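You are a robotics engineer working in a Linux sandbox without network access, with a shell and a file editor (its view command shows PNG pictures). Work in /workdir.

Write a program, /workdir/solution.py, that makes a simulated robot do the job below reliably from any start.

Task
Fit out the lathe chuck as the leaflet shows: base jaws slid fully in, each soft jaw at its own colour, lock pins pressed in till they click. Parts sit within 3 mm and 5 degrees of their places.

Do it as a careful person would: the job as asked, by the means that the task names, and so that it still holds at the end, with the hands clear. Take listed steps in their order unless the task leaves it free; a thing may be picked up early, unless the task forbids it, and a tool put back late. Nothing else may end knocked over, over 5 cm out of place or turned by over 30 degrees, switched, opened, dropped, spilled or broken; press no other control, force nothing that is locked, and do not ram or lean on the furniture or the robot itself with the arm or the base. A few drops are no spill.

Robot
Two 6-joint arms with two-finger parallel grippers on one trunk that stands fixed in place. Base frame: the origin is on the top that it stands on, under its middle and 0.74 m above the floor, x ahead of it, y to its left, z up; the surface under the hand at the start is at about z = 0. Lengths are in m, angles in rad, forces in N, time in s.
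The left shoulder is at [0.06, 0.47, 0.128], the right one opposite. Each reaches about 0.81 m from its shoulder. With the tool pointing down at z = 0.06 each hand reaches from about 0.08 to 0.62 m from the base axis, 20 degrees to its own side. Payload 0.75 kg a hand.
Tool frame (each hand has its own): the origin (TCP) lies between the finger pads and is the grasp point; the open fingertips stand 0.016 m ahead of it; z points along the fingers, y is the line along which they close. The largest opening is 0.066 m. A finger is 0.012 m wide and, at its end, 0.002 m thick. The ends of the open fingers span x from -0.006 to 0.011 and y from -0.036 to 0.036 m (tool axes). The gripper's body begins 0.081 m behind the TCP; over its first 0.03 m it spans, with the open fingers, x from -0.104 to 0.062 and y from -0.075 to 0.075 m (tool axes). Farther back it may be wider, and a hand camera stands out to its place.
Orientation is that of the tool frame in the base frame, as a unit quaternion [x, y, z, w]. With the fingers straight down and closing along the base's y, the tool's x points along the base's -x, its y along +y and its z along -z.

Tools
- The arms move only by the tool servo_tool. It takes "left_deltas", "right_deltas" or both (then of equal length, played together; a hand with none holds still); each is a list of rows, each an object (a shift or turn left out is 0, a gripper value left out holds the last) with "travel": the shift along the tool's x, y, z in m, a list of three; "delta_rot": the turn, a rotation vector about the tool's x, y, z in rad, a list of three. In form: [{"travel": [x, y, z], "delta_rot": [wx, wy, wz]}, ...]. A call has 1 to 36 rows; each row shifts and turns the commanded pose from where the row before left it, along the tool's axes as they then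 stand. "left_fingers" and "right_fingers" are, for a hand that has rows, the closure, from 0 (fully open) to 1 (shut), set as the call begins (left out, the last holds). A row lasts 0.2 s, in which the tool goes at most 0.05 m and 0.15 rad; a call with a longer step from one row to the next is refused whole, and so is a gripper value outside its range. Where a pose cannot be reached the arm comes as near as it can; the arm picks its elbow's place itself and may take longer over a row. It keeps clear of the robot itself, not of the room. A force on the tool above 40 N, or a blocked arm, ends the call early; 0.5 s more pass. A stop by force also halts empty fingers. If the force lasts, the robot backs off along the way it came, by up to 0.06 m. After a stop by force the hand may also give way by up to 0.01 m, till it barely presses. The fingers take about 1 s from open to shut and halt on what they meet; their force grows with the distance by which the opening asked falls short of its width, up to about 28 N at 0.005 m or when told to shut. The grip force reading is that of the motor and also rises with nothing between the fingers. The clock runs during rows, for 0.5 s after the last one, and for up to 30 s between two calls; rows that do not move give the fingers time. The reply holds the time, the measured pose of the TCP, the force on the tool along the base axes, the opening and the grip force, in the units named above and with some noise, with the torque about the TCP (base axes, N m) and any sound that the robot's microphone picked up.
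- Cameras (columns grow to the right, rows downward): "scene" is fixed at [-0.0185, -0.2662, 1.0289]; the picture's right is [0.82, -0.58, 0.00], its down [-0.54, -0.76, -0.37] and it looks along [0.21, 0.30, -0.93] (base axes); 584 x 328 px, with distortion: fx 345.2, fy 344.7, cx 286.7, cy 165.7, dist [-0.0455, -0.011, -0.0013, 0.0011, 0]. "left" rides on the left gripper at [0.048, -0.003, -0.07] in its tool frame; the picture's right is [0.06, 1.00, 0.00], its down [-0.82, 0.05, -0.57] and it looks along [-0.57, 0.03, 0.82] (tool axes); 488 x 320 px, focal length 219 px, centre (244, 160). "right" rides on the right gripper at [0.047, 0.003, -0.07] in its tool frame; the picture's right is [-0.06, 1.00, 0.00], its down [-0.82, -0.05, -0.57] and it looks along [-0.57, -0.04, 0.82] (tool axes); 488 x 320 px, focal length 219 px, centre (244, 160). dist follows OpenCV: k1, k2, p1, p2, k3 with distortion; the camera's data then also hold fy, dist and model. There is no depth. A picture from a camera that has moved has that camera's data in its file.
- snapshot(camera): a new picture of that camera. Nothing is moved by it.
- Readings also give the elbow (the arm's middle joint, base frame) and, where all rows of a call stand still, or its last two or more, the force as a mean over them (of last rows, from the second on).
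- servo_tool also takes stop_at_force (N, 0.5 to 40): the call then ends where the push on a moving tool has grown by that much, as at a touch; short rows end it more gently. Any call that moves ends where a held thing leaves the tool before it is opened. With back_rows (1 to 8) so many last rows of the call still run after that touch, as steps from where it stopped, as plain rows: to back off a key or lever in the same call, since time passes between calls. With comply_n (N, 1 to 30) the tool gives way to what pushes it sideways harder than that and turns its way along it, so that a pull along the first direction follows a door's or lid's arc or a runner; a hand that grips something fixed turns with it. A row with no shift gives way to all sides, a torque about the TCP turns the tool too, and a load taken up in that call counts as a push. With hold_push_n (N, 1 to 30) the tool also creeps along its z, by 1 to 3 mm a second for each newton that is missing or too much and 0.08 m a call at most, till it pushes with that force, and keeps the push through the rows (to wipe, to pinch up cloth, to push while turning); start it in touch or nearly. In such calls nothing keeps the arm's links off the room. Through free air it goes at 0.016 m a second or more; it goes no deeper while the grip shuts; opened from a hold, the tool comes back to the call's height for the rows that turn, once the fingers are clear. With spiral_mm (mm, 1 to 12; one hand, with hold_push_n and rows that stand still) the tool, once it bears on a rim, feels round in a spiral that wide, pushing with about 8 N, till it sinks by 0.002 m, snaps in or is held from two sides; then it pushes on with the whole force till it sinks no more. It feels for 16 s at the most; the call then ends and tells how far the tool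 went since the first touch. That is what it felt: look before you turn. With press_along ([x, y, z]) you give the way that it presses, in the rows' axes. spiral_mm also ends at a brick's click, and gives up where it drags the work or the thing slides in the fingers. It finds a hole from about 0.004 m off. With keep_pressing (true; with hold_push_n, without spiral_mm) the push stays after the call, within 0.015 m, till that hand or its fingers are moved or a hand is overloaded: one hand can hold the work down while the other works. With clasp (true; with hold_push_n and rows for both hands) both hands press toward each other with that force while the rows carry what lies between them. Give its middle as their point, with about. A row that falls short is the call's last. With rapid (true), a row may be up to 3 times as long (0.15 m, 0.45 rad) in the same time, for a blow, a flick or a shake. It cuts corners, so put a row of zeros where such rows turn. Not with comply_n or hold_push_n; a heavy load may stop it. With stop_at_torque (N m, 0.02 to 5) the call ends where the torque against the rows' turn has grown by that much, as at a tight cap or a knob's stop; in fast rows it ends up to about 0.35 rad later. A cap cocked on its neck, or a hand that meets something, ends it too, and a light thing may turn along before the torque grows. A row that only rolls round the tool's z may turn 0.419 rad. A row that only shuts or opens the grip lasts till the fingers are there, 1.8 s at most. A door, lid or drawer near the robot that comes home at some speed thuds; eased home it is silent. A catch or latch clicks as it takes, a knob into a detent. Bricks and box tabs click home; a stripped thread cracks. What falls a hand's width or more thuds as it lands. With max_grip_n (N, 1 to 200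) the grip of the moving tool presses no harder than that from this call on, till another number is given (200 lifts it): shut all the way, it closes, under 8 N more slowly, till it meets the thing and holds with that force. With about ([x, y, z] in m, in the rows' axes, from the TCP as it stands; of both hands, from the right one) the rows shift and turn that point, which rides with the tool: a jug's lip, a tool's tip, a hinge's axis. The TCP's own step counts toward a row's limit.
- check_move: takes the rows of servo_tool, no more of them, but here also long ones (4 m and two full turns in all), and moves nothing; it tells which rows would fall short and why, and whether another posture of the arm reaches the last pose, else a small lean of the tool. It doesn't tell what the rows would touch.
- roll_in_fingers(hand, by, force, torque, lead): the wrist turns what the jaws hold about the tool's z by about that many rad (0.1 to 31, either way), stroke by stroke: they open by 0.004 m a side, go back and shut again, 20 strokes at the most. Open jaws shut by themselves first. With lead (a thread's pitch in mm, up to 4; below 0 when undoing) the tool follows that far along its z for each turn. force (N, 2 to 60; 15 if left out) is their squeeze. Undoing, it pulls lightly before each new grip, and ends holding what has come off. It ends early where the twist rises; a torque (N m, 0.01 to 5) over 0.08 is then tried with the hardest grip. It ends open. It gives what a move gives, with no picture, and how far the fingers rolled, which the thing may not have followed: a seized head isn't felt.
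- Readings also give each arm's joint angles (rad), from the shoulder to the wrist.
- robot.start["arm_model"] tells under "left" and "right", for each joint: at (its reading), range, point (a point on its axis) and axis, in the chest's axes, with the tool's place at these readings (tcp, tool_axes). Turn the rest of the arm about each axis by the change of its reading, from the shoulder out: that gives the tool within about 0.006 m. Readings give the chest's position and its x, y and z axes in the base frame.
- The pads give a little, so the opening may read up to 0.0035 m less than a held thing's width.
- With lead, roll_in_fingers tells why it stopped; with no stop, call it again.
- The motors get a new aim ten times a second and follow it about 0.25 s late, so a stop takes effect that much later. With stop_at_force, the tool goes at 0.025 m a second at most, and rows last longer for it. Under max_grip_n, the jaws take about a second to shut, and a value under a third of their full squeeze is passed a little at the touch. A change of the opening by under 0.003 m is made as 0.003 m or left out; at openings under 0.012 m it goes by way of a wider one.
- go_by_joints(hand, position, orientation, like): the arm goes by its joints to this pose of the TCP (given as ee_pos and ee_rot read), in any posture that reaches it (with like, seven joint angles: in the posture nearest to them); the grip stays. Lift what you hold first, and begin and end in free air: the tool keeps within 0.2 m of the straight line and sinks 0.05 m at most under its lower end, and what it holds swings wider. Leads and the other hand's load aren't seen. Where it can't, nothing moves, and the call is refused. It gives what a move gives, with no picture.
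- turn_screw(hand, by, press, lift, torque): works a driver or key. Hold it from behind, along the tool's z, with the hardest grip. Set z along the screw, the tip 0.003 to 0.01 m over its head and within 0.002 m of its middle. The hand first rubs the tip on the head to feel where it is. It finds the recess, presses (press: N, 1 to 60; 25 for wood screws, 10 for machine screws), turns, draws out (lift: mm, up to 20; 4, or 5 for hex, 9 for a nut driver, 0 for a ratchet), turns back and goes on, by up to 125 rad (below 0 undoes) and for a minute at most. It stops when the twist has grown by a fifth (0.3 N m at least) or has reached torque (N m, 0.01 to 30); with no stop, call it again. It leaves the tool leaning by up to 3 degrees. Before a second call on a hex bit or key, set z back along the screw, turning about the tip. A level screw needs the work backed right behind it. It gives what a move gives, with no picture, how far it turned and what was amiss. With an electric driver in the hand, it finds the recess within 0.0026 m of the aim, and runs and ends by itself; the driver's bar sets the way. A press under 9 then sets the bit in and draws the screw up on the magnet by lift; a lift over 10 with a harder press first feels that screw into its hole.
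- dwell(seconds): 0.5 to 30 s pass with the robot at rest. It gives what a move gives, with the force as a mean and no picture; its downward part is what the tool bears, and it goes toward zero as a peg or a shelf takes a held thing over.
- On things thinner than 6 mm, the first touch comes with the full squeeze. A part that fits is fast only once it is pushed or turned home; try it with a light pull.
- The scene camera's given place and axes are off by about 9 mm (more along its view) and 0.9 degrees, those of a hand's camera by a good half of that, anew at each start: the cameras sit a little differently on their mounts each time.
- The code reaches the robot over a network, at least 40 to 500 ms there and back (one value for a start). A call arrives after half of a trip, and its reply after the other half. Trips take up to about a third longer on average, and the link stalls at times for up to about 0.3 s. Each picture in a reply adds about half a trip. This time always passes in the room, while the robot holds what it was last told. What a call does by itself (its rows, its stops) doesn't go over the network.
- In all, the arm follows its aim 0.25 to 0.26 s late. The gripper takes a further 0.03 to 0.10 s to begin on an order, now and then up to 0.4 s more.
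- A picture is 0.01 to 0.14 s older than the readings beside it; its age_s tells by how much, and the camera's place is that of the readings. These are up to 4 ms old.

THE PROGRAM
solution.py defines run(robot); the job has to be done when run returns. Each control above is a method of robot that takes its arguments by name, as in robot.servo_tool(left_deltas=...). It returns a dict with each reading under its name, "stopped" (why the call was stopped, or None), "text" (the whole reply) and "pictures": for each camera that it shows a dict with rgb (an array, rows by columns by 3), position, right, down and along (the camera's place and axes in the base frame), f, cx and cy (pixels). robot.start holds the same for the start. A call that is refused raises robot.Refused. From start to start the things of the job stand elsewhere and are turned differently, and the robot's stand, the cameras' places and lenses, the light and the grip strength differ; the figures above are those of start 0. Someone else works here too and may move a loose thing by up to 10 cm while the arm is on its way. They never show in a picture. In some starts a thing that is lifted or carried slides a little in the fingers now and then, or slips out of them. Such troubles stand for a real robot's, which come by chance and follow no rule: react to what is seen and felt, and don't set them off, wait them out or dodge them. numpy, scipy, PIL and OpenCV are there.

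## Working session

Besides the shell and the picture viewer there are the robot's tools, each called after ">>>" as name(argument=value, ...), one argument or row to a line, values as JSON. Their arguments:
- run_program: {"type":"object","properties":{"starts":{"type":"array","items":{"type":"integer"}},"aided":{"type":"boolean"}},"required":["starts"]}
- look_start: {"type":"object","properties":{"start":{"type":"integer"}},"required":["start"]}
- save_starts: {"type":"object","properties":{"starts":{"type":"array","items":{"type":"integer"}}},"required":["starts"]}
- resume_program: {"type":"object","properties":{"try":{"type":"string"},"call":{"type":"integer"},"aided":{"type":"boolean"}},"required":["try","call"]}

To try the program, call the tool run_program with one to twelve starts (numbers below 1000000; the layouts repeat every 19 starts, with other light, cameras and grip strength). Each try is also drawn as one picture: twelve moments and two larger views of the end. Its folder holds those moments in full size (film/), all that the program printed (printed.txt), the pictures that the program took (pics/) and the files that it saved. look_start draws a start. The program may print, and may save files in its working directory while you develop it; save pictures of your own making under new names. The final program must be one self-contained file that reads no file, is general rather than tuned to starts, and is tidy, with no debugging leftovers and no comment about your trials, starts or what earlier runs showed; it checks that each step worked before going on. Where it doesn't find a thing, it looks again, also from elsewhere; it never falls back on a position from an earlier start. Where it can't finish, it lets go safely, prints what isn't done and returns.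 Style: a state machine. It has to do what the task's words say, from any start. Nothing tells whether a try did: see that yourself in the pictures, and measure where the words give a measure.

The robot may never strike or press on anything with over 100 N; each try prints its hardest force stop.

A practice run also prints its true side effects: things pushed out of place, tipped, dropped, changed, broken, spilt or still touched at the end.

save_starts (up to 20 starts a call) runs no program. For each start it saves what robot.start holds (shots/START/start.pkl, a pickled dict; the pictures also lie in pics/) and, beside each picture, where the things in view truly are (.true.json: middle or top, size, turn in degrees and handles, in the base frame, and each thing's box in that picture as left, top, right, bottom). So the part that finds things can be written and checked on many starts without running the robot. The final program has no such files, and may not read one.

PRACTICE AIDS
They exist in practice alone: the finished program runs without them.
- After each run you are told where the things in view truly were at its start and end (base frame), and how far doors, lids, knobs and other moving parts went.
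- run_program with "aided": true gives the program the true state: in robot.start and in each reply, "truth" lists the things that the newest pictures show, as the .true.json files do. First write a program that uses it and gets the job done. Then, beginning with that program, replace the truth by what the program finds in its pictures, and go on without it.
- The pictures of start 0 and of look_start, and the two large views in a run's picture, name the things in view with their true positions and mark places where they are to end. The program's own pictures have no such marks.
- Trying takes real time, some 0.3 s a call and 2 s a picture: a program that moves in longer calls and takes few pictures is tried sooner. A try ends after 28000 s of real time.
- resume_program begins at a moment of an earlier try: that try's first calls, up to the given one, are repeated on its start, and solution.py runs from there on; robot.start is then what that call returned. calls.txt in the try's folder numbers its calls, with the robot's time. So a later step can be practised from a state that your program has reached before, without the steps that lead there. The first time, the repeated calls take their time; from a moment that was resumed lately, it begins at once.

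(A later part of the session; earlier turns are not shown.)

```bash
cd /workdir && cat src/d_view.py src/f_find.py
```

```text
# ---------------------------------------------------------------- seeing

def sample(image, pixels):
    return cv2.remap(image, np.float32(pixels), None, cv2.INTER_LINEAR, borderMode=cv2.BORDER_REPLICATE)


class View:
    """A picture of a hand's camera, with the place that it was taken from."""

    def __init__(self, arm, picture):
        self.arm, self.reading, self.opening = arm, arm.reading.copy(), arm.opening
        self.rgb = cv2.GaussianBlur(np.float32(picture["rgb"]) / 255, (0, 0), 0.6)
        self.tones = np.sqrt(self.rgb)
        self.focal, self.centre = picture["f"], np.array([picture["cx"], picture["cy"]]) - 0.5
        self.size = np.array(self.rgb.shape[1::-1])
        self.register()

    def register(self):
        """Places the camera by the arm's present calibration, and marks what the fingers cover."""
        self.tool = forward(self.arm.hand, self.reading + self.arm.offsets)
        self.camera = self.tool @ self.arm.mount
        fingers = self.paint([finger_points(self.opening, side, 7.0) for side in (1, -1)], self.tool)
        self.fingers = cv2.dilate(fingers, np.ones((5, 5), np.uint8)) > 0

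    def toned(self, tones):
        """The same view, with its edges sought in another image."""
        other = copy.copy(self)
        other.tones = tones
        return other

    def project(self, points, frame=np.eye(4)):
        local = carry(inv(self.camera) @ frame, points)
        return local[..., :2] / np.maximum(local[..., 2:], 5 * MM) * self.focal + self.centre

    def ground(self, pixels, height):
        """Where the rays through these pixels meet a level plane."""
        rays = np.insert((np.asarray(pixels) - self.centre) / self.focal, 2, 1.0, axis=-1) @ self.camera[:3, :3].T
        return self.camera[:3, 3] + rays * (height - self.camera[2, 3]) / np.minimum(rays[..., 2:], -0.01)

    def open_at(self, pixels):
        """Which pixels lie in the picture and beside the fingers."""
        inside = np.all((pixels > 1) & (pixels < self.size - 2), axis=-1)
        column, row = np.moveaxis(np.clip(np.round(pixels), 0, self.size - 1).astype(int), -1, 0)
        return inside & ~self.fingers[row, column]

    def paint(self, solids, frame):
        """The pixels that convex solids, given by their corners, cover."""
        mask = np.zeros(self.rgb.shape[:2], np.uint8)
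        for corners in solids:
            depth = carry(inv(self.camera) @ frame, corners)[:, 2] - 10 * MM
            ahead, behind = np.flatnonzero(depth > 0), np.flatnonzero(depth <= 0)
            if len(ahead):
                first, second = (index.ravel() for index in np.meshgrid(ahead, behind))
                share = (depth[first] / (depth[first] - depth[second]))[:, None]
                corners = np.vstack([corners[ahead], corners[first] + share * (corners[second] - corners[first])])
                cv2.fillConvexPoly(mask, cv2.convexHull(np.int32(np.round(self.project(corners, frame) * 8))), 1, shift=3)
        return mask

    def outline(self, shape, frame, others=(), masked=True):
        """The edge points of a shape that show in the picture: in its own frame, as pixels, and their normals."""
        eye = self.camera[:3, 3]
        points, tangents = shape.edges(carry(inv(frame), eye))
        pixels = self.project(points, frame)
        along = self.project(points + 0.1 * MM * tangents, frame) - pixels
        length = np.linalg.norm(along, axis=1)
        shown = (length > 0.02) & (self.open_at(pixels) if masked else True)
        for other in others:
            local = inv(other.pose)
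            shown[shown] = ~other.shape.hides(carry(local, eye), carry(local @ frame, points[shown]), 0.5 * MM)
        return points[shown], pixels[shown], along[shown, ::-1] * [-1, 1] / length[shown, None]

    def nearest_edges(self, pixels, normals, reach):
        """How far along each normal the likeliest edge lies, and how clear it is, from 0 to 1."""
        steps = np.arange(-reach - 1, reach + 1.01, 0.25)
        line = pixels[:, None] + steps[:, None] * normals[:, None]
        aside = (normals[:, ::-1] * [1, -1])[:, None]
        profile = sum(sample(self.tones, line + shift * aside) for shift in (-1, 0, 1)) / 3
        slope, steps = np.linalg.norm(profile[:, 4:] - profile[:, :-4], axis=2), steps[3:-3]
        before, middle, after = slope[:, :-2], slope[:, 1:-1], slope[:, 2:]
        nearness = np.exp(-0.5 * (1.5 * steps / reach) ** 2)
        merit = np.where((middle >= before) & (middle > after), np.minimum(middle, 0.1) * nearness, 0)
        best = np.arange(len(pixels)), merit.argmax(1)
        bend = np.minimum(before[best] - 2 * middle[best] + after[best], -1e-9)
        distances = steps[best[1]] + 0.125 * np.clip((before[best] - after[best]) / bend, -1, 1)
        return distances, np.clip((middle[best] - 0.008) / 0.04, 0, 1) * (merit[best] > 0)

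    def fit(self, shape, start, spread, reaches, others=(), prior=None, masked=True):
        """Lays a shape's edges on the picture's. It may leave the prior pose by about spread, in its own axes."""
        frame, prior = start, start if prior is None else prior
        for reach in reaches:
            points, pixels, normals = self.outline(shape, frame, others, masked)
            if len(points) < 6:
                break
            distances, clearness = self.nearest_edges(pixels, normals, reach)
            targets = (pixels * normals).sum(1) + distances
            for _ in range(3):
                seen = inv(self.camera) @ frame
                local = carry(seen, points)
                flat = (local[:, :2] * normals).sum(1) / local[:, 2]
                misses = targets - self.focal * flat - normals @ self.centre
                rates = (np.c_[normals, -flat] * self.focal / local[:, 2:]) @ seen[:3, :3]
                rates = np.c_[rates, np.cross(points, rates)]
                weights = 0.6 * clearness / (1 + (misses / (0.3 * reach)) ** 2)
                system = rates.T * weights @ rates + np.diag(1 / spread ** 2)
                pull = rates.T @ (weights * misses) - pose_step(inv(prior) @ frame) / spread ** 2
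                frame = frame @ step_pose(np.linalg.solve(system, pull))
        return frame

    def support(self, shape, frame, others=(), masked=True):
        """The share of a shape's visible edge points that have an edge of the picture on them, and their number."""
        points, pixels, normals = self.outline(shape, frame, others, masked)
        if len(points) < 6:
            return 0.0, 0
        distances, clearness = self.nearest_edges(pixels, normals, 2)
        return float(np.mean(clearness * np.exp(-0.5 * (distances / 0.7) ** 2))), len(points)

    def best_shifts(self, shape, frame, steps, count, blur, others=(), masked=True):
        """Of many steps from a pose, the poses whose edges lie best on the picture's."""
        points, _, normals = self.outline(shape, frame, others, masked)
        if len(points) < 6:
            return [frame]
        points, normals = points[::1 + len(points) // 150], normals[::1 + len(points) // 150]
        smooth = cv2.GaussianBlur(self.tones, (0, 0), blur)
        turns = Rotation.from_rotvec(steps[:, 3:]).as_matrix()
        pixels = self.project(points @ turns.transpose(0, 2, 1) + steps[:, None, :3], frame)
        slope = np.linalg.norm(sample(smooth, pixels + blur * normals) - sample(smooth, pixels - blur * normals), axis=2)
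        merit = np.minimum(slope, 0.15) * (self.open_at(pixels) if masked else 1)
        return [frame @ step_pose(steps[index]) for index in np.argsort(-merit.sum(1))[:count]]


def spreads(shift_mm, turn_deg):
    return np.r_[np.broadcast_to(shift_mm, 3) * MM, np.broadcast_to(turn_deg, 3) * DEG]


def grid(*axes):
    return np.array(list(itertools.product(*axes)), float)


def blobs(mask):
    """The middle and the area of each patch in a mask."""
    _, _, stats, middles = cv2.connectedComponentsWithStats(np.uint8(mask))
    return middles[1:], stats[1:, cv2.CC_STAT_AREA]


# ---------------------------------------------------------------- the chuck and the calibration

CHUCK = chuck_shape()
CHUCK_HEIGHT = 0.070
COLOURS = ("red", "green", "blue")


def tint(rgb, colour):
    """How far a colour's channel stands out from the other two, as a share of the brightest."""
    own = COLOURS.index(colour)
    return (rgb[..., own] - np.delete(rgb, own, axis=-1).max(-1)) / (rgb.max(-1) + 0.03)


def find_dots(view):
    """For each colour, the pixels of patches that have about a dot's size if they lie on the chuck's face."""
    dots = {}
    for colour in COLOURS:
        middles, areas = blobs(tint(view.rgb, colour) > (0.3 if colour == "red" else 0.15))
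        across, down = (view.ground(middles + step, CHUCK_HEIGHT) - view.ground(middles, CHUCK_HEIGHT)
                        for step in np.eye(2))
        areas = areas * np.linalg.norm(np.cross(across, down), axis=1) / MM ** 2
        dots[colour] = middles[(areas > 35) & (areas < 260)]
    return dots


def dot_matches(view, dots, frame, slots):
    """The chuck's dots that have a patch of their colour near them, and these patches."""
    matches = []
    for colour, side in itertools.product(COLOURS, (1, -1)):
        dot = rot_z(slots[colour]) @ [DOT[0] * MM, side * DOT[1] * MM, 0]
        if len(dots[colour]):
            gaps = np.linalg.norm(view.ground(dots[colour], CHUCK_HEIGHT) - carry(frame, dot), axis=1)
            if gaps.min() < 18 * MM:
                matches.append((dot, dots[colour][gaps.argmin()]))
    return matches


def find_chuck(view):
    """The chuck's pose, x along the red slot, and the angle of each colour's slot; None if it is not seen."""
    dots, best = find_dots(view), ([], None, None)
    for colour, order in itertools.product(COLOURS, (1, -1)):
        slots = {name: order * angle for name, angle in zip(COLOURS, SLOT_ANGLES)}
        for first, second in itertools.permutations(view.ground(dots[colour], CHUCK_HEIGHT), 2):
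            if abs(norm(first - second) - 2 * DOT[1] * MM) < 14 * MM:
                outward = np.cross(unit(first - second), [0, 0, 1])
                frame = pose((first + second) / 2 - DOT[0] * MM * outward,
                             rot_z(np.arctan2(outward[1], outward[0]) - slots[colour]))
                best = max(best, (dot_matches(view, dots, frame, slots), frame, slots), key=lambda tried: len(tried[0]))
    matches, frame, slots = best
    if len(matches) < 4:
        return None
    points, pixels = (np.array(column) for column in zip(*matches))
    spread = spreads(30, 5)
    step = least_squares(lambda step: np.r_[(view.project(points, frame @ step_pose(step)) - pixels).ravel(),
                                            0.5 * step / spread], np.zeros(6), x_scale=spread, loss="soft_l1").x
    frame = view.fit(CHUCK, frame @ step_pose(step), spread, (4, 3, 2, 1.5, 1.5))
    return (frame, slots) if view.support(CHUCK, frame)[0] > 0.3 else None


def find_mount(view):
    """The camera's pose on the gripper, from the fingers' edges, and how well they are seen."""
    shape = finger_outline(view.opening)
    span = np.arange(-18, 19, 2) * MM
    starts = view.best_shifts(shape, view.tool, grid(span, span, span, [0], [0], [0]), 6, 2.5, masked=False)
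    fits = [view.fit(shape, start, spreads(10, 0.5), (5, 3, 2, 1.5), masked=False) for start in starts]
    merit, tool = max(((view.support(shape, fit, masked=False)[0], fit) for fit in fits), key=lambda pair: pair[0])
    return inv(tool) @ view.camera, merit


def calibrate(sightings, chuck):
    """Sets the arms' joint offsets and camera mounts from views of the chuck, and gives the chuck's pose."""
    arms = list(dict.fromkeys(view.arm for view, _ in sightings))
    mount_spread, view_spread = spreads(0.5, 0.25), spreads(0.4, 0.2)

    def unpack(values):
        frame = pose((values[0], values[1], CHUCK_HEIGHT), rot_z(values[2]))
        return frame, dict(zip(arms, values[3:].reshape(-1, 2, 6)))

    def misses(values):
        frame, own = unpack(values)
        rows = [np.r_[offsets / (2 * DEG), step / mount_spread] for offsets, step in own.values()]
        for view, seen in sightings:
            offsets, step = own[view.arm]
            tool = forward(view.arm.hand, view.reading + offsets)
            rows.append(pose_step(inv(frame) @ tool @ step_pose(step) @ view.arm.finger_mount @ seen) / view_spread)
        return np.concatenate(rows)

    start = np.r_[chuck[:2, 3], heading(chuck), np.concatenate([np.r_[arm.offsets, np.zeros(6)] for arm in arms])]
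    values = least_squares(misses, start, x_scale=0.01).x
    frame, own = unpack(least_squares(misses, values, x_scale=0.01, loss="soft_l1", f_scale=1.5).x)
    for arm, (offsets, step) in own.items():
        arm.offsets, arm.mount = offsets, step_pose(step) @ arm.finger_mount
    return frame


# ---------------------------------------------------------------- finding the loose things

class Kind:
    """What all parts of one sort share: shape, surface, and the ways in which they can lie on the bench."""

    def __init__(self, name, shape, surface, rests, symmetry=1, stud=None):
        self.name, self.shape, self.surface, self.stud = name, shape, surface, stud
        self.rests, self.symmetry = rests, symmetry
        self.round = symmetry == 0


def resting(shape, rotation):
    """The pose in which a shape, so turned, lies on the bench with its middle over the origin."""
    corners = np.vstack(shape.corners) @ rotation.T
    middle = (corners.min(0) + corners.max(0)) / 2
    return pose((-middle[0], -middle[1], -corners[:, 2].min()), rotation)


STOP = Kind("work stop", stop_shape(), "brass", [pose()], symmetry=0)
BASE_JAW = Kind("base jaw", base_jaw_shape(), "black", [pose()], stud=np.array([19.1, 0, 39.0]) * MM)
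SOFT_JAWS = {colour: Kind(colour + " soft jaw", soft_jaw_shape(), colour, [pose()]) for colour in COLOURS}
PIN = Kind("lock pin", pin_shape(), "steel", [resting(pin_shape(), rot_y(82.5 * DEG))], symmetry=0)
STAND = Kind("pin stand", stand_shape(), "black", [pose()], symmetry=2)
STAND_HOLES = [pose((0, y * MM, 39 * MM)) for y in (-46, 0, 46)]
GOOD_FIT = 0.5
Sighting = collections.namedtuple("Sighting", "merit share pose")


class Part(Thing):
    def __init__(self, kind):
        super().__init__(kind.name, kind.shape)
        self.kind = kind
        self.seat = None
        self.sharpness = 0.0


def ramp(values, low, high):
    return np.clip((values - low) / (high - low), 0, 1)


def surfaces(view):
    """For each sort of surface, how like it each pixel is, from 0 to 1, judged against the bench's own colour."""
    rgb = view.rgb + 0.03
    warmth, redness = np.log(rgb[..., 0] / rgb[..., 2]), np.log(rgb[..., 0] / rgb[..., 1])
    bench = ~view.fingers & (warmth > 0.14) & (warmth < 0.8) & (redness > -0.03) & (redness < 0.35) & (rgb[..., 1] > 0.25)
    usual = np.median(rgb[bench], axis=0) if bench.sum() > 500 else np.array([0.72, 0.62, 0.47])
    red, green, blue = np.moveaxis(np.log(rgb / usual), 2, 0)
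    light = np.exp(green)
    greyness = (blue - red) / max(np.log(usual[0] / usual[2]), 0.2)
    maps = {"red": ramp(red - green, 0.2, 0.45),
            "green": ramp(green - np.maximum(red, blue - 0.3), 0.25, 0.5),
            "blue": ramp(np.minimum(blue - red - 0.45, blue - green - 0.25), 0.2, 0.45),
            "brass": ramp(green - blue, 0.15, 0.4) * ramp(green - red, -0.4, -0.25) * ramp(red - green, -0.25, -0.15)}
    plain = 1 - np.maximum.reduce(list(maps.values()))
    grey = ramp(greyness, 0.25, 0.6) * plain
    maps["steel"] = grey * ramp(light, 0.4, 0.65)
    maps["black"] = np.maximum(grey * ramp(light, 1.15, 0.85), ramp(light, 0.6, 0.42) * plain)
    maps["bench"] = plain * ramp(greyness, 0.6, 0.3) * ramp(light, 0.35, 0.5)
    maps["unshiny"] = np.dstack([0.35 * ramp(greyness, 0.05, 0.85), 0.3 * np.sqrt(np.minimum(light, 0.5)), 0.1 * np.sqrt(light)])
    return {name: np.float32(values) for name, values in maps.items()}


class Finder:
    """Finds parts in one view, leaving aside what known things cover."""

    def __init__(self, view, known):
        self.view, self.known = view, {}
        self.surfaces = surfaces(view)
        pixels = np.stack(np.meshgrid(*(np.arange(length) for length in view.size)), axis=-1)
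        x, y, _ = np.moveaxis(view.ground(pixels, 15 * MM), 2, 0)
        near = np.hypot(x - view.camera[0, 3], y - view.camera[1, 3]) < 0.5
        self.covers = np.int32(view.fingers | ~near | (x < -0.08) | (x > 0.56) | (np.abs(y) > 0.58))
        for thing in known:
            self.cover(thing)

    @property
    def free(self):
        return self.covers == 0

    def cover(self, thing):
        painted = cv2.dilate(self.view.paint(thing.shape.corners, thing.pose), np.ones((3, 3), np.uint8))
        if painted.any():
            self.known[thing] = painted
            self.covers += painted

    def uncover(self, thing):
        self.covers -= self.known.pop(thing, 0)

    def patch(self, shape, frame):
        """A shape's silhouette and the ring around it, cut out, with the pixel of the cut's corner."""
        corners = [self.view.project(solid, frame) for solid in shape.corners]
        low, high = np.vstack(corners).min(0), np.vstack(corners).max(0)
        width = int(np.clip(0.06 * norm(high - low), 2, 6))
        origin = np.floor(low).astype(int) - width - 1
        inside = np.zeros(np.minimum(np.ceil(high - origin).astype(int) + width + 2, 700)[::-1], np.uint8)
        for solid in corners:
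            cv2.fillConvexPoly(inside, cv2.convexHull(np.int32(np.round((solid - origin) * 8))), 1, shift=3)
        ring = cv2.dilate(inside, cv2.getStructuringElement(cv2.MORPH_ELLIPSE, (2 * width + 1,) * 2)) - inside
        return np.float32(inside), np.float32(ring), origin

    @staticmethod
    def cut(image, origin, shape):
        shift = np.float32([[1, 0, -origin[0]], [0, 1, -origin[1]]])
        return cv2.warpAffine(np.float32(image), shift, (int(shape[1]), int(shape[0])), flags=cv2.INTER_NEAREST)

    def agreement(self, kind, frame):
        """How well a pose explains the colours, from 0 to 1, and the share of the part that shows."""
        inside, ring, origin = self.patch(kind.shape, frame)
        free, like, bench = (self.cut(image, origin, inside.shape)
                             for image in (self.free, self.surfaces[kind.surface], self.surfaces["bench"]))
        filled = (inside * free * like).sum() / max((inside * free).sum(), 1)
        bare = (ring * free * bench).sum() / max((ring * free).sum(), 0.5 * ring.sum(), 1)
        return float(filled * bare), float((inside * free).sum() / max(inside.sum(), 1))

    def bare(self, thing):
        """Whether the bench shows where a thing was."""
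        inside, _, origin = self.patch(thing.shape, thing.pose)
        return (inside * self.cut(self.surfaces["bench"] * self.free, origin, inside.shape)).sum() > 0.8 * inside.sum()

    def refine(self, kind, frame):
        """Fits a part that lies on the bench, and gives its merit, the share that shows, and its pose."""
        view = self.view.toned(self.surfaces["unshiny"]) if kind is PIN else self.view
        scale = view.focal * MM / norm(frame[:3, 3] - view.camera[:3, 3])
        span = np.linspace(-1, 1, 9) * (12 if kind is STAND else 5) * MM
        steps = grid(span, span, [0], [0], [0], np.linspace(-6, 6, 5) * DEG).reshape(-1, 2, 3) @ frame[:3, :3]
        frame, = view.best_shifts(kind.shape, frame, steps.reshape(-1, 6), 1, max(1.0, scale), self.known)
        axes = np.abs(frame[2, :3])
        spread = spreads(8 - 7.0 * axes, np.where(axes > 0.7, 8, 0.3))
        if kind is PIN:
            spread[3:] = np.array([8, 2, 0.1]) * DEG
        frame = view.fit(kind.shape, frame, spread, np.maximum(np.array([2.5, 2, 1.2, 0.8]) * scale, 1.5), self.known)
        agreement, share = self.agreement(kind, frame)
        merit = 0.6 * agreement + 0.4 * view.support(kind.shape, frame, self.known)[0]
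        if kind.stud is not None:
            merit += 0.15 * (sample(self.surfaces["steel"], self.view.project([[kind.stud]], frame))[0, 0] - 0.7)
        return Sighting(merit, share, frame)

    def guesses(self, kind, rest, pixel):
        """For each way of being turned, the place near a pixel where the part's silhouette fits best."""
        height = carry(rest, np.vstack(kind.shape.corners))[:, 2].mean()
        place = self.view.ground(pixel, height)
        evidence = (2 * self.surfaces[kind.surface] - 1) * self.free
        upright = kind.round and rest[2, 2] > 0.9
        guesses = []
        for yaw in [0] if upright else np.arange(0, 360 // max(kind.symmetry, 1), 12):
            frame = pose(place * [1, 1, 0], rot_z(yaw * DEG)) @ rest
            inside, ring, origin = self.patch(kind.shape, frame)
            leeway = int(0.25 * max(inside.shape))
            around = self.cut(evidence, origin - leeway, np.array(inside.shape) + 2 * leeway)
            _, merit, _, corner = cv2.minMaxLoc(cv2.matchTemplate(around, inside - ring, cv2.TM_CCORR))
            moved = self.view.ground(pixel + np.array(corner) - leeway, height) - place
            guesses.append((merit / (inside.sum() + ring.sum()), shifted(frame, moved)))
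        peaks = [guess for index, guess in enumerate(guesses)
                 if guess[0] >= max(guesses[index - 1][0], guesses[(index + 1) % len(guesses)][0])]
        return [frame for merit, frame in sorted(peaks, key=lambda guess: -guess[0])[:3] if merit > 0.3]

    def seeds(self, kind):
        """The middles of the patches that could be a part of this kind."""
        mask = cv2.morphologyEx(np.uint8((self.surfaces[kind.surface] > 0.5) & self.free), cv2.MORPH_CLOSE, np.ones((3, 3)))
        for pixel, area in zip(*blobs(mask)):
            if area > 25:
                place = self.view.ground(pixel, 15 * MM) * [1, 1, 0]
                if 0.25 < area / self.patch(kind.shape, pose(place) @ kind.rests[0])[0].sum() < 3:
                    yield pixel

    def search(self, kind, expected):
        """Every part of a kind that shows, best first; the expected poses are tried along with the rest."""
        starts = [frame for frame in expected if self.agreement(kind, frame)[1] > 0.5]
        starts += [frame for pixel in self.seeds(kind) for rest in kind.rests for frame in self.guesses(kind, rest, pixel)]
        found = []
        for sighting in sorted((self.refine(kind, frame) for frame in starts), key=lambda sighting: -sighting.merit):
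            if sighting.merit > GOOD_FIT and self.agreement(kind, sighting.pose)[1] > 0.7:
                found.append(sighting)
                self.cover(Thing(kind.name, kind.shape, sighting.pose))
        return found


def stand_pins(finder, stand):
    """The holes of the stand that show, each with whether the head of a pin stands on it."""
    view, holes = finder.view, []
    for hole in STAND_HOLES:
        frame = stand.pose @ hole
        head, top = (view.project([[[radius * np.cos(angle), radius * np.sin(angle), z] for angle in np.arange(12) * np.pi / 6]],
                                  frame) for radius, z in ((5.8 * MM, 15 * MM), (15 * MM, 0)))
        if view.open_at(head).all() and norm(frame[:3, 3] - view.camera[:3, 3]) < 0.4:
            light, dark = (np.median(sample(view.rgb, pixels), axis=(0, 1)) for pixels in (head, top))
            holes.append((frame, light[2] > 1.35 * dark[2] + 0.04 and light[2] > 0.85 * light[0]))
    return holes


def take_stock(view, parts, others):
    """Brings the poses of the loose parts up to date with a view, and gives those that it shows."""
    finder = Finder(view, others + [part for part in parts if part.pose is not None])
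    shown = []
    for kind in dict.fromkeys(part.kind for part in parts):
        unseen = [part for part in parts if part.kind is kind]
        lying = [part for part in unseen if part.pose is not None and not in_stand(part)]
        for part in lying:
            finder.uncover(part)
        due = [part for part in lying if finder.bare(part)]
        sightings = finder.search(kind, [part.pose for part in lying])
        if kind is PIN:
            for frame, filled in [hole for stand in shown if stand.kind is STAND for hole in stand_pins(finder, stand)]:
                due += [pin for pin in unseen if in_stand(pin) and norm(pin.pose[:3, 3] - frame[:3, 3]) < 22 * MM]
                sightings += [Sighting(0.7, 1.0, frame)] * int(filled)

        def distance(part, sighting):
            return np.inf if part.pose is None else norm(part.pose[:3, 3] - sighting.pose[:3, 3])

        for sighting in sorted(sightings, key=lambda sighting: min(distance(part, sighting) for part in unseen)):
            if not unseen:
                break
            part = min(unseen, key=lambda part: distance(part, sighting))
            sharpness = sighting.merit * sighting.share ** 4 / norm(sighting.pose[:3, 3] - view.camera[:3, 3])
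            if distance(part, sighting) > 30 * MM:
                missing = [part for part in unseen if part.pose is None or part in due]
                if not missing and sighting.merit < 0.68:
                    continue
                part = min(missing or unseen, key=lambda part: distance(part, sighting))
                part.sharpness = 0.0
            if sharpness > 0.9 * part.sharpness or (sighting.share > 0.95 and distance(part, sighting) > 6 * MM):
                part.pose, part.sharpness = sighting.pose, sharpness
            unseen.remove(part)
            shown.append(part)
        for part in unseen:
            if part in due:
                part.pose = None
            elif part in lying:
                finder.cover(part)
    return shown


def in_stand(part):
    return part.kind is PIN and part.pose is not None and part.pose[2, 2] > 0.9 and part.pose[2, 3] > 30 * MM


def leaflet_pose(x, y, yaw):
    return pose((x, y, 0), rot_z(yaw) @ rot_x(-90 * DEG))


def find_leaflet(views, chuck):
    """The leaflet's pose, from the line where the bench gives way to its paper; None if that is not clear."""
    cell = 4 * MM
    x, y = np.meshgrid(np.arange(0.28, 0.76, cell), np.arange(-0.52, 0.6, cell), indexing="ij")
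    total, count = np.zeros(x.shape), np.zeros(x.shape)
    for view in views:
        maps, pixels = surfaces(view), view.project(np.stack([x, y, np.zeros(x.shape)], axis=-1))
        seen = view.open_at(pixels) & (sample(view.paint(CHUCK.corners, chuck), pixels) == 0)
        total += seen * sample(maps["steel"] - maps["bench"], pixels)
        count += seen
    evidence, best = np.float32(total / np.maximum(count, 1)), (0.4, None)
    u, v = np.meshgrid(np.arange(-36, 37) * cell, np.arange(-60, 61) * cell, indexing="ij")
    for yaw in np.arange(-30, 31, 1.5) * DEG:
        deep, wide = u * np.cos(yaw) + v * np.sin(yaw), np.abs(v * np.cos(yaw) - u * np.sin(yaw))
        stripe = np.float32(np.where((deep > 0) & (wide < 0.21), 1, -1) * ((np.abs(deep) < 16 * MM) & (wide < 0.235)))
        _, merit, _, (column, row) = cv2.minMaxLoc(cv2.matchTemplate(evidence, stripe / np.abs(stripe).sum(), cv2.TM_CCORR))
        if merit > best[0]:
            foot = np.array([x[row + 36, 0], y[0, column + 60]])
            best = merit, leaflet_pose(*foot + 96.5 * MM * np.array([np.cos(yaw), np.sin(yaw)]), yaw)
    return best[1]
```

```bash
cd /workdir && cat src/j_job.py dev/log.py dev/c1.py dev/off.py dev/p2.py
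```

```text
# ---------------------------------------------------------------- the job

BENCH = grid(np.arange(0.0, 0.5, 0.025), np.arange(-0.5, 0.51, 0.025), [0.01])


class Job:
    def __init__(self, robot):
        self.robot = robot
        self.arms = [Arm(robot, hand) for hand in SHOULDER]
        self.fixtures = fixtures()
        self.chuck = Thing("chuck", CHUCK)
        self.leaflet = Thing("leaflet", leaflet_shape(), leaflet_pose(0.5, 0.0, 0.0))
        self.slots = {}
        self.parts = []
        self.views = []

    # ---- moving and looking

    def obstacles(self, *but):
        things = self.fixtures + [self.chuck, self.leaflet] + self.parts
        return [thing for thing in things if thing.pose is not None and thing not in but]

    def posture(self, arm, tool, opening, room, *but):
        """Joint angles for a pose of the tool, if it is in reach and has that much room."""
        joints = inverse(arm.hand, tool)
        if allowed(joints) and clearance(arm.hand, joints, opening, self.obstacles(*but)) >= room:
            return joints
        return None

    def travel(self, arm, joints, opening=None):
        load = None if arm.load is None else carry(arm.hold, arm.load.corners)
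        path = find_path(arm.hand, arm.joints, joints, max(arm.opening, opening or 0), self.obstacles(arm.load), load)
        if path is None:
            raise Setback("there is no clear way for the %s arm" % arm.hand)
        if not arm.follow(path, opening):
            raise Setback("the %s arm was stopped on its way" % arm.hand)

    def park(self, arm):
        joints = inverse(arm.hand, pose((0.27, arm.side * 0.5, 0.26), facing(0)))
        if np.abs(joints - arm.joints).max() > 0.1:
            self.travel(arm, joints)

    def use(self, arm):
        """Gets the other arm out of the way."""
        self.park(self.arms[1 - self.arms.index(arm)])

    def look(self, arm):
        return View(arm, self.robot.snapshot(camera=arm.hand)["pictures"][arm.hand])

    def viewpoints(self, arm, point, distances, pitches, room):
        """Postures from which the camera has this point in view."""
        found = []
        for distance, pitch, yaw in grid(distances, pitches, np.arange(0, 360, 20)):
            tool = looking(arm, point, distance, facing(yaw * DEG, pitch * DEG))
            found.append(self.posture(arm, tool, FULL_OPENING, room))
        return [joints for joints in found if joints is not None]

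    # ---- calibration

    def find_own_fingers(self, arm):
        mounts = [find_mount(View(arm, self.robot.start["pictures"][arm.hand]))]
        for x in (0.3, 0.2, 0.36):
            if len(mounts) > 1 and max(merit for _, merit in mounts) > 0.8:
                break
            self.travel(arm, inverse(arm.hand, pose((x, arm.side * 0.36, 0.2), facing(-arm.side * 60 * DEG))), FULL_OPENING)
            mounts.append(find_mount(self.look(arm)))
        arm.mount = arm.finger_mount = max(mounts, key=lambda pair: pair[1])[0]

    def first_sight(self, arm):
        """Looks over the middle of the bench until the chuck is seen."""
        places = [(0.25, 0.04), (0.22, 0.14), (0.25, -0.08), (0.35, 0.05), (0.15, 0.0), (0.25, 0.25), (0.25, -0.2)]
        for x, y in places:
            postures = self.viewpoints(arm, np.array([x, y, CHUCK_HEIGHT]), [0.27], [0, 15], 50 * MM)
            if postures:
                self.travel(arm, min(postures, key=lambda joints: norm(joints - arm.joints)))
                found = find_chuck(self.look(arm))
                if found:
                    self.chuck.pose = pose((*found[0][:2, 3], CHUCK_HEIGHT), rot_z(heading(found[0])))
                    self.slots = found[1]
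                    return
        raise Setback("the chuck is not in sight")

    def sight_chuck(self, arm, sightings):
        """Views the chuck from postures that differ as much as they can."""
        postures = self.viewpoints(arm, self.chuck.pose[:3, 3], [0.16, 0.2], [-12, 0, 15, 30], 35 * MM)
        postures = [joints for joints in postures if abs(joints[5]) < 2.4]
        visited, seen = [arm.joints], 0
        while postures and seen < 6 and len(visited) < 12:
            weights = np.array([2, 2, 2, 1.5, 1.5, 0.4])
            novelty = [min(norm((joints - other) * weights) for other in visited) for joints in postures]
            visited.append(postures.pop(int(np.argmax(novelty))))
            self.travel(arm, visited[-1])
            view = self.look(arm)
            found = find_chuck(view)
            if found:
                seen += 1
                sightings.append((view, inv(view.camera) @ found[0]))
                self.chuck.pose = calibrate(sightings, self.chuck.pose)
        if seen < 3:
            raise Setback("the %s camera does not make out the chuck" % arm.hand)

    def survey_views(self, arm, weights):
        """Yields views until the places on the bench that have a weight were all in one."""
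        postures, shown = [], []
        for x, y, yaw, pitch in grid(np.arange(0.08, 0.45, 0.07), arm.side * np.arange(-0.02, 0.4, 0.08),
                                     np.arange(0, 360, 60), [-15, 0]):
            tool = looking(arm, np.array([x, y, 0]), 0.3, facing(yaw * DEG, pitch * DEG))
            joints = self.posture(arm, tool, FULL_OPENING, 30 * MM)
            if joints is not None:
                camera = tool @ arm.mount
                x, y, depth = carry(inv(camera), BENCH).T
                hidden = CHUCK.hides(carry(inv(self.chuck.pose), camera[:3, 3]), carry(inv(self.chuck.pose), BENCH), 8 * MM)
                open_part = (np.abs(x) < 0.95 * depth) & (y > -0.64 * depth) & (y < -0.27 * depth)
                between = (np.abs(x) < 0.22 * depth) & (y > -0.64 * depth) & (y < 0.2 * depth)
                postures.append(joints)
                shown.append((open_part | between) & ~hidden & (np.hypot(np.hypot(x, y), depth) < 0.42))
        weights = weights.copy()
        while postures:
            gains = np.array(shown) @ weights
            best = int(np.argmax(gains / (4 + np.linalg.norm(np.array(postures) - arm.joints, axis=1))))
            if gains[best] < 4:
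                return
            self.travel(arm, postures[best], FULL_OPENING)
            weights[shown[best]] = 0
            yield self.look(arm)


import pickle, time
np.set_printoptions(precision=2, suppress=True, linewidth=190)
LOG=[]; TAG=['']
_look=Job.look
def look(self,arm):
    rep=self.robot.snapshot(camera=arm.hand); pic=rep['pictures'][arm.hand]
    e=dict(i=len(LOG),tag=TAG[0],hand=arm.hand,pic=pic,reading=arm.reading.copy(),opening=arm.opening,offsets=arm.offsets.copy(),mount=arm.mount.copy(),truth=rep.get('truth'),clock=arm.reply['clock'],
           load=arm.load and arm.load.name,hold=None if arm.hold is None else arm.hold.copy(),chuck=self.chuck.pose,slots=self.slots,parts=[(p.name,None if p.pose is None else p.pose.copy()) for p in self.parts],leaflet=self.leaflet.pose)
    LOG.append(e); pickle.dump(e,open('views.pkl','ab'))
    return View(arm,pic)
Job.look=look
def run(robot):
    J=Job(robot); S=[]; truth={}; t0=time.time()
    TAG[0]='finger'
    for a in J.arms[::-1]:
        J.find_own_fingers(a)
        if a.hand=='right': J.park(a)
    TAG[0]='first'; J.first_sight(J.arms[0])
    for a in J.arms:
        J.use(a); TAG[0]='cal'; J.sight_chuck(a,S)
        print(a.hand,'offsets',a.offsets/DEG,'mount',pose_step(a.mount@inv(a.finger_mount))/spreads(1,1),'chuck',J.chuck.pose[:3,3]/MM,heading(J.chuck.pose)/DEG)
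        n=len(LOG); TAG[0]='survey'
        for v in J.survey_views(a,1.0*((BENCH[:,1]*a.side>-0.01)&(np.abs(BENCH[:,1])<0.46)&(BENCH[:,0]<0.46))): pass
        for e in LOG[n:]:
            for t in e['truth'] if isinstance(e['truth'],list) else e['truth']['things']: truth[t['name'],tuple(t['centre'])]=t
        TAG[0]='close'
        for (name,c),t in truth.items():
            if ('jaw' in name or 'pin' in name or 'stop' in name) and (('base' in name or 'stop' in name)==(a.hand=='left')):
                ps=J.viewpoints(a,np.array(c),[0.16],[0] if 'lock' not in name else [-20],30*MM)
                if ps: J.travel(a,min(ps,key=lambda q:norm(q-a.joints))); J.look(a)
    r=[]
    for v,seen in S: v.register(); r.append(pose_step(inv(J.chuck.pose)@v.camera@seen)/spreads(1,1))
    print('resid',np.std(r,0),np.abs(r).max(0),len(LOG),time.time()-t0)
    pickle.dump(dict(cal={a.hand:(a.offsets,a.mount) for a in J.arms},chuck=J.chuck.pose,truth=list(truth.values()),start=robot.start),open('end.pkl','wb'))
# offline helpers: loads the src parts
import glob,pickle,json,sys,time
for _f in sorted(glob.glob('/workdir/src/[a-z]_*.py')): exec(compile(open(_f).read(),_f,'exec'))
np.set_printoptions(precision=2, suppress=True, linewidth=190)
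class FakeRobot:
    def __init__(s,start): s.start=start
def arms_of(start):
    r=FakeRobot(start); return {h:Arm(r,h) for h in ('left','right')}
def shot(n): return pickle.load(open(f'/workdir/shots/{n}/start.pkl','rb'))
def draw(v,items=(),sc=2,box=None,gm=0.8,text='',mask=False,at=None):
    im=(255*np.clip(v.rgb[:,:,::-1],0,1)**gm).astype(np.uint8); im=cv2.resize(im,None,fx=sc,fy=sc,interpolation=cv2.INTER_CUBIC); c=None
    if mask:
        for k in cv2.findContours(np.uint8(v.fingers),cv2.RETR_LIST,cv2.CHAIN_APPROX_NONE)[0]: cv2.polylines(im,[np.int32((k+.5)*sc)],True,(255,0,255),1)
    for it,col in zip(items,itertools.cycle([(0,255,0),(0,255,255),(255,0,255),(255,255,0)])):
        s,T=it[:2]; _,uv,_=v.outline(s,T,it[2] if len(it)>2 else (),masked=len(s.firsts)>0); uv=(uv+.5)*sc-.5
        for u in uv:
            if np.abs(u).max()<1e4: cv2.circle(im,(int(u[0]*16),int(u[1]*16)),12,col,-1,cv2.LINE_AA,4)
        if c is None and len(uv): c=(uv.min(0)+uv.max(0))/2
    if box:
        c=np.array(im.shape[1::-1])/2 if c is None else c
        if at is not None: c=v.project(at)*sc
        c=np.clip(c,box/2,np.array(im.shape[1::-1])-box/2); im=im[int(c[1]-box/2):int(c[1]-box/2)+box,int(c[0]-box/2):int(c[0]-box/2)+box]
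    im=im[::-1,::-1].copy(); cv2.putText(im,text,(3,14),0,0.5,(0,0,255),1,cv2.LINE_AA); return im
def sheet(ims,cols,out='/workdir/view/a.png'):
    ims=list(ims)
    while len(ims)%cols: ims.append(np.zeros_like(ims[0]))
    cv2.imwrite(out,np.vstack([np.hstack(ims[i:i+cols]) for i in range(0,len(ims),cols)]))
def entries(run):
    out=[]
    with open(f'/workdir/runs/{run}/views.pkl','rb') as f:
        while True:
            try: out.append(pickle.load(f))
            except EOFError: return out
class A0: pass
def view_of(e,cal=None):
    a=A0(); a.hand=e['hand']; a.reading=e['reading']; a.opening=e['opening']; a.offsets,a.mount=cal[a.hand] if cal else (e['offsets'],e['mount']); v=View(a,e['pic']); v.e=e; return v
def dataset(run,tags):
    end=pickle.load(open(f'/workdir/runs/{run}/end.pkl','rb')); return [view_of(e,end['cal']) for e in entries(run) if e['tag'] in tags],end
RUNS=['010_start0']+['011_start%d'%n for n in (1,4,5,13,16,17)]
exec(open('/workdir/dev/off.py').read())
def tname(k): return {'work stop':'brass work stop','pin stand':'black pin stand'}.get(k.name,k.name)
for r in RUNS:
    V,end=dataset(r,('survey','close')); tr=end['truth']; t0=time.time()
    lf=find_leaflet([v for v in V if v.e['tag']=='survey'],end['chuck']); tl=[t for t in tr if t['name']=='leaflet']
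    print(r,'leaflet',None if lf is None else (lf[:2,3]/MM,round(heading(lf)/DEG)),[(t['centre'][:2],t['yaw']+90) for t in tl],round(time.time()-t0,1))
    fx=fixtures(); known=fx[:2]+fx[3:]+[Thing('chuck',CHUCK,end['chuck']),Thing('l',leaflet_shape(),lf)]
    parts=[Part(k) for k in [STAND,STOP,*SOFT_JAWS.values()]+[BASE_JAW]*3+[PIN]*3]; line=''
    for v in V:
        before=[p.pose for p in parts]; sh=take_stock(v,parts,known); err=''
        for p,b in zip(parts,before):
            if p.pose is None:
                if b is not None: err+=f'(lost {p.name})'
                continue
            if p not in sh: continue
            c=p.middle; t=min((t for t in tr if t['name']==tname(p.kind)),key=lambda t:norm(t['centre']-c)); d=(c-t['centre'])/MM
            T=p.pose; dy=wrap((np.arctan2(T[1,2],T[0,2])+np.pi if p.kind is PIN else heading(T))-t['yaw']*DEG)/DEG
            if p.kind is STAND: dy=(dy+90)%180-90
            if p.kind in (STOP,PIN): dy=0
            if norm(d[:2])>15 or abs(dy)>8: err+=f'({v.e["i"]} {p.name} {norm(d[:2]):.0f} {dy:.0f})'
        line+=f' {sum(p.pose is not None for p in parts)}{err}'
    print('   ',line,round(time.time()-t0))
```

View /workdir/start0/pics/000_scene.png

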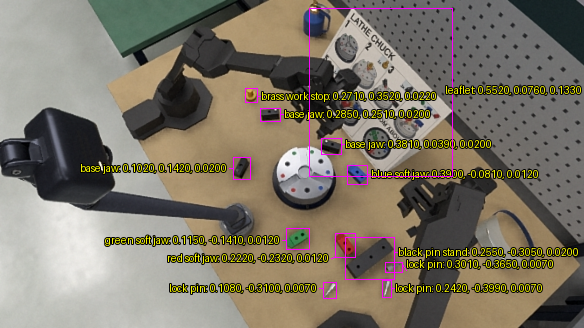

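```bash
cd /workdir && ls runs runs/011_start5 runs/011_start5/film | head -70; cat shots/5/*scene*.true.json 2>/dev/null | head -c 3000; ls shots/5 shots/5/*
```

```text
runs:
002_start1
003_start0
004_start0
005_start0
006_start0
007_start0
007_start7
008_start0
008_start4
009_start0
010_start0
011_start1
011_start13
011_start16
011_start17
011_start4
011_start5

runs/011_start5:
calls.txt
end.pkl
film
film.png
pics
printed.txt
solution.py
views.pkl

runs/011_start5/film:
00_0s.png
01_16s.png
02_28s.png
03_50s.png
04_69s.png
05_83s.png
06_98s.png
07_113s.png
08_138s.png
09_170s.png
10_190s.png
11_200s.png
shots/5/start.pkl

shots/5:
pics
start.pkl

shots/5/pics:
000_left.json
000_left.png
000_left.true.json
000_right.json
000_right.png
000_right.true.json
000_scene.json
000_scene.png
000_scene.true.json
```

```bash
cd /workdir && cat shots/5/pics/000_scene.true.json | python3 -c "
import json,sys
d=json.load(sys.stdin); print(type(d), d.keys() if isinstance(d,dict) else '')
for t in (d['things'] if isinstance(d,dict) else d)[:3]: print(t)
"; python3 - <<'E'
import json,glob
for n in range(19):
    T={}
    for f in glob.glob(f'/workdir/shots/{n}/pics/*.true.json'):
        d=json.load(open(f))
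        for t in (d['things'] if isinstance(d,dict) else d): T[t['name'],tuple(t['centre'])]=t
    s=''
    for (nm,c),t in sorted(T.items()):
        if any(k in nm for k in ('jaw','pin','stop','leaflet')): s+=f" {nm.replace(' soft jaw','').replace('base jaw','B').replace('lock pin','P').replace('black pin stand','ST').replace('brass work stop','W').replace('leaflet','L')}({c[0]*1000:.0f},{c[1]*1000:.0f}{',up' if 'lock' in nm and c[2]>0.015 else ''};{t['yaw']:.0f})"
    print(n,s)
E
```

```text
<class 'dict'> dict_keys(['time_s', 'things'])
{'name': 'brass work stop', 'centre': [0.317, 0.255, 0.022], 'size': [0.039, 0.039, 0.044], 'yaw': -29.0, 'tilt': 0, 'foot_top_z': [0.0, 0.044], 'box': [211, 211, 227, 227]}
{'name': 'base jaw', 'centre': [0.193, 0.178, 0.02], 'size': [0.06, 0.031, 0.04], 'yaw': 146.0, 'tilt': 0, 'foot_top_z': [0.0, 0.04], 'box': [259, 234, 274, 261]}
{'name': 'red soft jaw', 'centre': [0.268, -0.204, 0.012], 'size': [0.064, 0.03, 0.024], 'yaw': -53.0, 'tilt': 0, 'foot_top_z': [0.0, 0.024], 'box': [371, 150, 390, 175]}
0  B(102,142;-148) B(285,251;-29) B(381,39;127) ST(255,-305;-90) blue(390,-81;-85) W(271,352;-129) green(115,-141;-3) L(552,76;-91) P(108,-310;-164) P(242,-399;159) P(301,-365;-71) red(222,-232;-92)
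1  B(170,153;-113) B(314,156;35) B(402,75;-53) ST(360,-314;-85) blue(274,-140;-108) W(433,312;58) green(25,-142;-178) L(587,40;-99) P(116,-294;27) P(197,-227;-166) P(413,-281;-113) red(146,-119;-157)
2  B(134,228;-52) B(299,270;-4) B(366,202;20) ST(305,-255;-90) blue(429,-202;-165) W(264,446;-5) green(137,-35;-33) L(600,155;-95) P(214,-255;-55) P(283,-215;-135) P(411,-280;136) red(296,-91;47)
3  B(74,115;-157) B(95,237;84) B(385,276;157) ST(255,-305;-90) blue(360,-133;-62) W(221,381;-52) green(114,-117;141) L(531,-62;-99) P(156,-260;112) P(207,-241;41) P(275,-270;-131) red(267,-209;-77)
4  B(32,235;100) B(133,208;-131) B(232,274;-49) ST(205,-255;-90) blue(323,-185;-36) W(321,254;13) green(27,-128;139) L(524,-24;-75) P(146,-312;-69) P(225,-340;-114) P(317,-296;-57) red(282,-104;83)
5  B(193,178;146) B(343,113;-43) B(397,248;145) ST(238,-388;-78) blue(428,-294;78) W(317,255;-29) green(63,-171;-99) P(176,-305;112) P(238,-388,up;-78) P(311,-354;-126) red(268,-204;-53)
6  B(148,133;-106) B(298,235;-134) B(406,162;72) ST(202,-236;-92) blue(382,-222;-3) W(376,285;144) green(192,-49;146) L(599,4;-87) P(202,-236,up;-92) P(217,-304;149) P(409,-270;67) red(350,-87;-98)
7  B(58,134;37) B(193,264;141) B(287,268;32) ST(205,-255;-90) blue(319,-96;96) W(103,320;37) green(169,-90;173) L(543,59;-107) P(170,-311;26) P(206,-347;111) P(330,-254;-92) red(196,-190;15)
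8  B(83,102;-100) B(296,211;100) B(397,113;124) ST(305,-305;-90) blue(411,-191;-169) W(203,293;-64) green(336,-180;-92) L(626,18;-94) P(226,-356;112) P(273,-338;-135) P(413,-337;66) red(209,-224;-156)
9  B(86,76;-72) B(281,144;73) B(351,172;107) ST(174,-317;-96) blue(248,-166;169) W(203,341;-113) green(22,-206;169) P(104,-341;149) P(326,-255;-19) red(140,-133;98)
10  B(193,159;-49) B(308,219;15) B(319,323;-85) ST(227,-264;-89) blue(428,-39;85) W(115,247;168) green(83,-71;15) L(620,48;-88) P(158,-239;32) P(319,-203;-56) P(444,-246;-117) red(340,-104;83)
11  B(76,281;138) B(201,238;-89) B(444,99;39) ST(260,-300;-96) blue(373,-125;-156) W(285,316;-14) green(131,-107;-11) L(606,-69;-85) P(206,-259;7) P(299,-342;-123) P(428,-216;-92) red(260,-228;-124)
12  B(115,147;-48) B(240,197;-64) B(432,115;-38) ST(305,-255;-90) blue(437,-178;-53) W(449,348;-67) green(98,-140;170) L(605,21;-84) P(201,-286;-130) P(341,-311;-76) P(400,-283;134) red(292,-176;-40)
13  B(33,266;47) B(155,335;-62) B(322,243;114) ST(221,-202;-94) blue(331,48;21) W(342,354;26) green(65,-74;166) L(535,133;-97) P(143,-193;91) P(253,-112;-133) P(331,-105;28) red(64,83;-93)
14  B(132,151;-156) B(337,263;16) B(436,88;90) ST(338,-243;-81) blue(419,-59;-80) W(49,252;88) green(195,-145;-115) L(620,134;-94) P(272,-337;-125) P(358,-187;67) P(451,-266;-4) red(333,-118;-55)
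15  B(103,3;25) B(276,138;-116) B(370,232;-97) ST(400,-324;-122) blue(338,-193;-138) W(156,234;177) green(120,-192;30) P(258,-407;119) P(300,-281;151) P(461,-375;-126) red(237,-190;46)
16  B(176,310;-165) B(317,314;107) B(344,163;46) ST(304,-351;-96) blue(368,-157;19) W(452,232;79) green(172,-73;100) L(623,79;-82) P(178,-299;101) P(312,-250;67) P(349,-356,up;-96) red(439,-61;-165)
17  B(122,168;12) B(442,307;127) B(446,156;-43) ST(163,-209;-105) blue(378,-56;9) W(283,338;102) green(139,-48;-9) L(623,76;-88) P(202,-175;-121) P(281,-281;-78) P(416,-125;33) red(321,-128;-78)
18  B(198,196;-177) B(311,266;-77) B(390,196;-167) ST(254,-263;-82) blue(362,-159;92) W(224,272;-4) green(116,-158;-13) L(553,-47;-85) P(178,-285;102) P(312,-350;-125) P(381,-224;92) red(233,-128;-96)
```

```bash
cd /workdir && cat runs/011_start5/calls.txt | head -8; cat runs/011_start5/printed.txt; ls view; cat dev/m2.py | head -50
```

```text
1 3.8 s servo_tool
2 4.0 s snapshot
3 8.3 s servo_tool
4 12.4 s servo_tool
5 12.6 s snapshot
6 16.2 s servo_tool
7 16.4 s snapshot
8 21.2 s servo_tool
left offsets [-0.   -0.47  0.29 -2.49  1.71  0.32] mount [ 0.1  -0.24 -0.24  0.36 -0.12  0.01] chuck [281.6  -55.39  70.  ] 179.49732241631722
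right offsets [-1.64 -0.18 -0.07  3.39  1.82 -2.84] mount [ 0.06 -0.43 -0.29 -0.1   0.11 -0.03] chuck [292.89 -50.12  70.  ] -179.8261427824054
resid [0.21 0.23 0.19 0.11 0.14 0.08] [0.43 0.51 0.37 0.26 0.32 0.17] 40 102.74981117248535
a.png
b.png
m0.png
m1.png
m2.png

import pickle
np.set_printoptions(precision=1, suppress=True, linewidth=170)
def run(robot):
    A=Arm(robot,'left'); h='left'; out=[]
    def to(P,R,n=3,hold=0,**kw):
        q=inverse(h,pose(P,R)); A.send(list(np.linspace(A.aim,q,n+1)[1:])+[q]*hold,**kw)
    def show(tag):
        r=A.reply; print(tag,'t',r['clock'],'aim',forward(h,A.aim)[:3,3]/MM,'at',forward(h,A.joints)[:3,3]/MM,'dq',(A.joints-A.aim)/DEG,'F',r.get('left_mean force',r['left_ft_force']),r['stopped'], [l for l in r['text'].split('\n') if not l.startswith(('left_','right_','chest','clock','left joints'))])
    R=facing(-60*DEG); x,y=0.2,0.25
    to((x,y,0.06),R,12,left_fingers=1); show('above')
    for z in (0.005,-0.01,-0.03):
        to((x,y,z),R,8,2); show('push')
        to((x,y,z),R,3); show(' hold')
        to((x,y,z),R,3); show(' hold')
        to((x,y,0.06),R,4,2); show(' lift')
        T=forward(h,A.joints); A.read(robot.go_by_joints(hand=h,position=[x,y,0.06],orientation=Rotation.from_matrix(R).as_quat().tolist())); show(' gbj')
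        to((x,y,0.08),R,2,1); show(' up'); to((x,y,0.06),R,2,1); show(' dn')
    to((x,y,0.0),R,6,0,stop_at_force=4); show('touch'); to((x,y,0.0),R,3); show(' hold'); to((x,y,0.06),R,4,2); show(' lift')
    A.read(robot.go_by_joints(hand=h,position=[x,y,0.03],orientation=Rotation.from_matrix(R).as_quat().tolist())); A.aim=inverse(h,pose((x,y,.03),R)); show(' gbj')
    to((x,y,0.012),R,2); show('near'); to((x,y,0.012),R,15,hold_push_n=25); show('hp25');to((x,y,0.012),R,3); show(' hold'); to((x,y,0.08),R,4,2); show(' lift')
    A.aim=A.joints.copy()
    for P,yaw,pitch in (((0.22,0.16,0.16),-140,35),((0.2,0.2,0.3),-135,50),((0.1,0.25,0.2),-110,40),((0.25,0.1,0.35),-150,60)):
        to((P[0],P[1],max(P[2],.2)),facing(yaw*DEG,pitch*DEG),14); to(P,facing(yaw*DEG,pitch*DEG),2,1,left_fingers=0); show('mast')
        out.append(dict(tag='mast',hand=h,pic=robot.snapshot(camera=h)['pictures'][h],q=A.reply['left_joint angles']))
    pickle.dump(out,open('log.pkl','wb'))
    to((0.2,0.2,0.1),facing(-135*DEG),14)
    for z in (0.03,0.1,0.2,0.3,0.4):
      for yaw in (-135,45,-45):
        a0=A.aim.copy(); qs=[inverse(h,pose((0.2,0.2,z),facing(yaw*DEG)))]
        if qs[0] is None: continue
        r0=A.rows(np.linspace(a0,qs[0],4)[1:]) if 0 else None
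        T0=forward(h,a0); T1=pose((0.2,0.2,z),facing(yaw*DEG)); st=pose_step(inv(T0)@T1)
        rows=[{'travel':st[:3].tolist(),'delta_rot':st[3:].tolist()}]+[{'travel':(T1[:3,:3].T@[-.00707,-.00707,0]).tolist()}]*26
        t=robot.check_move(left_deltas=rows)['text']; print(z,yaw,t[:330].replace('\n','|'))
```

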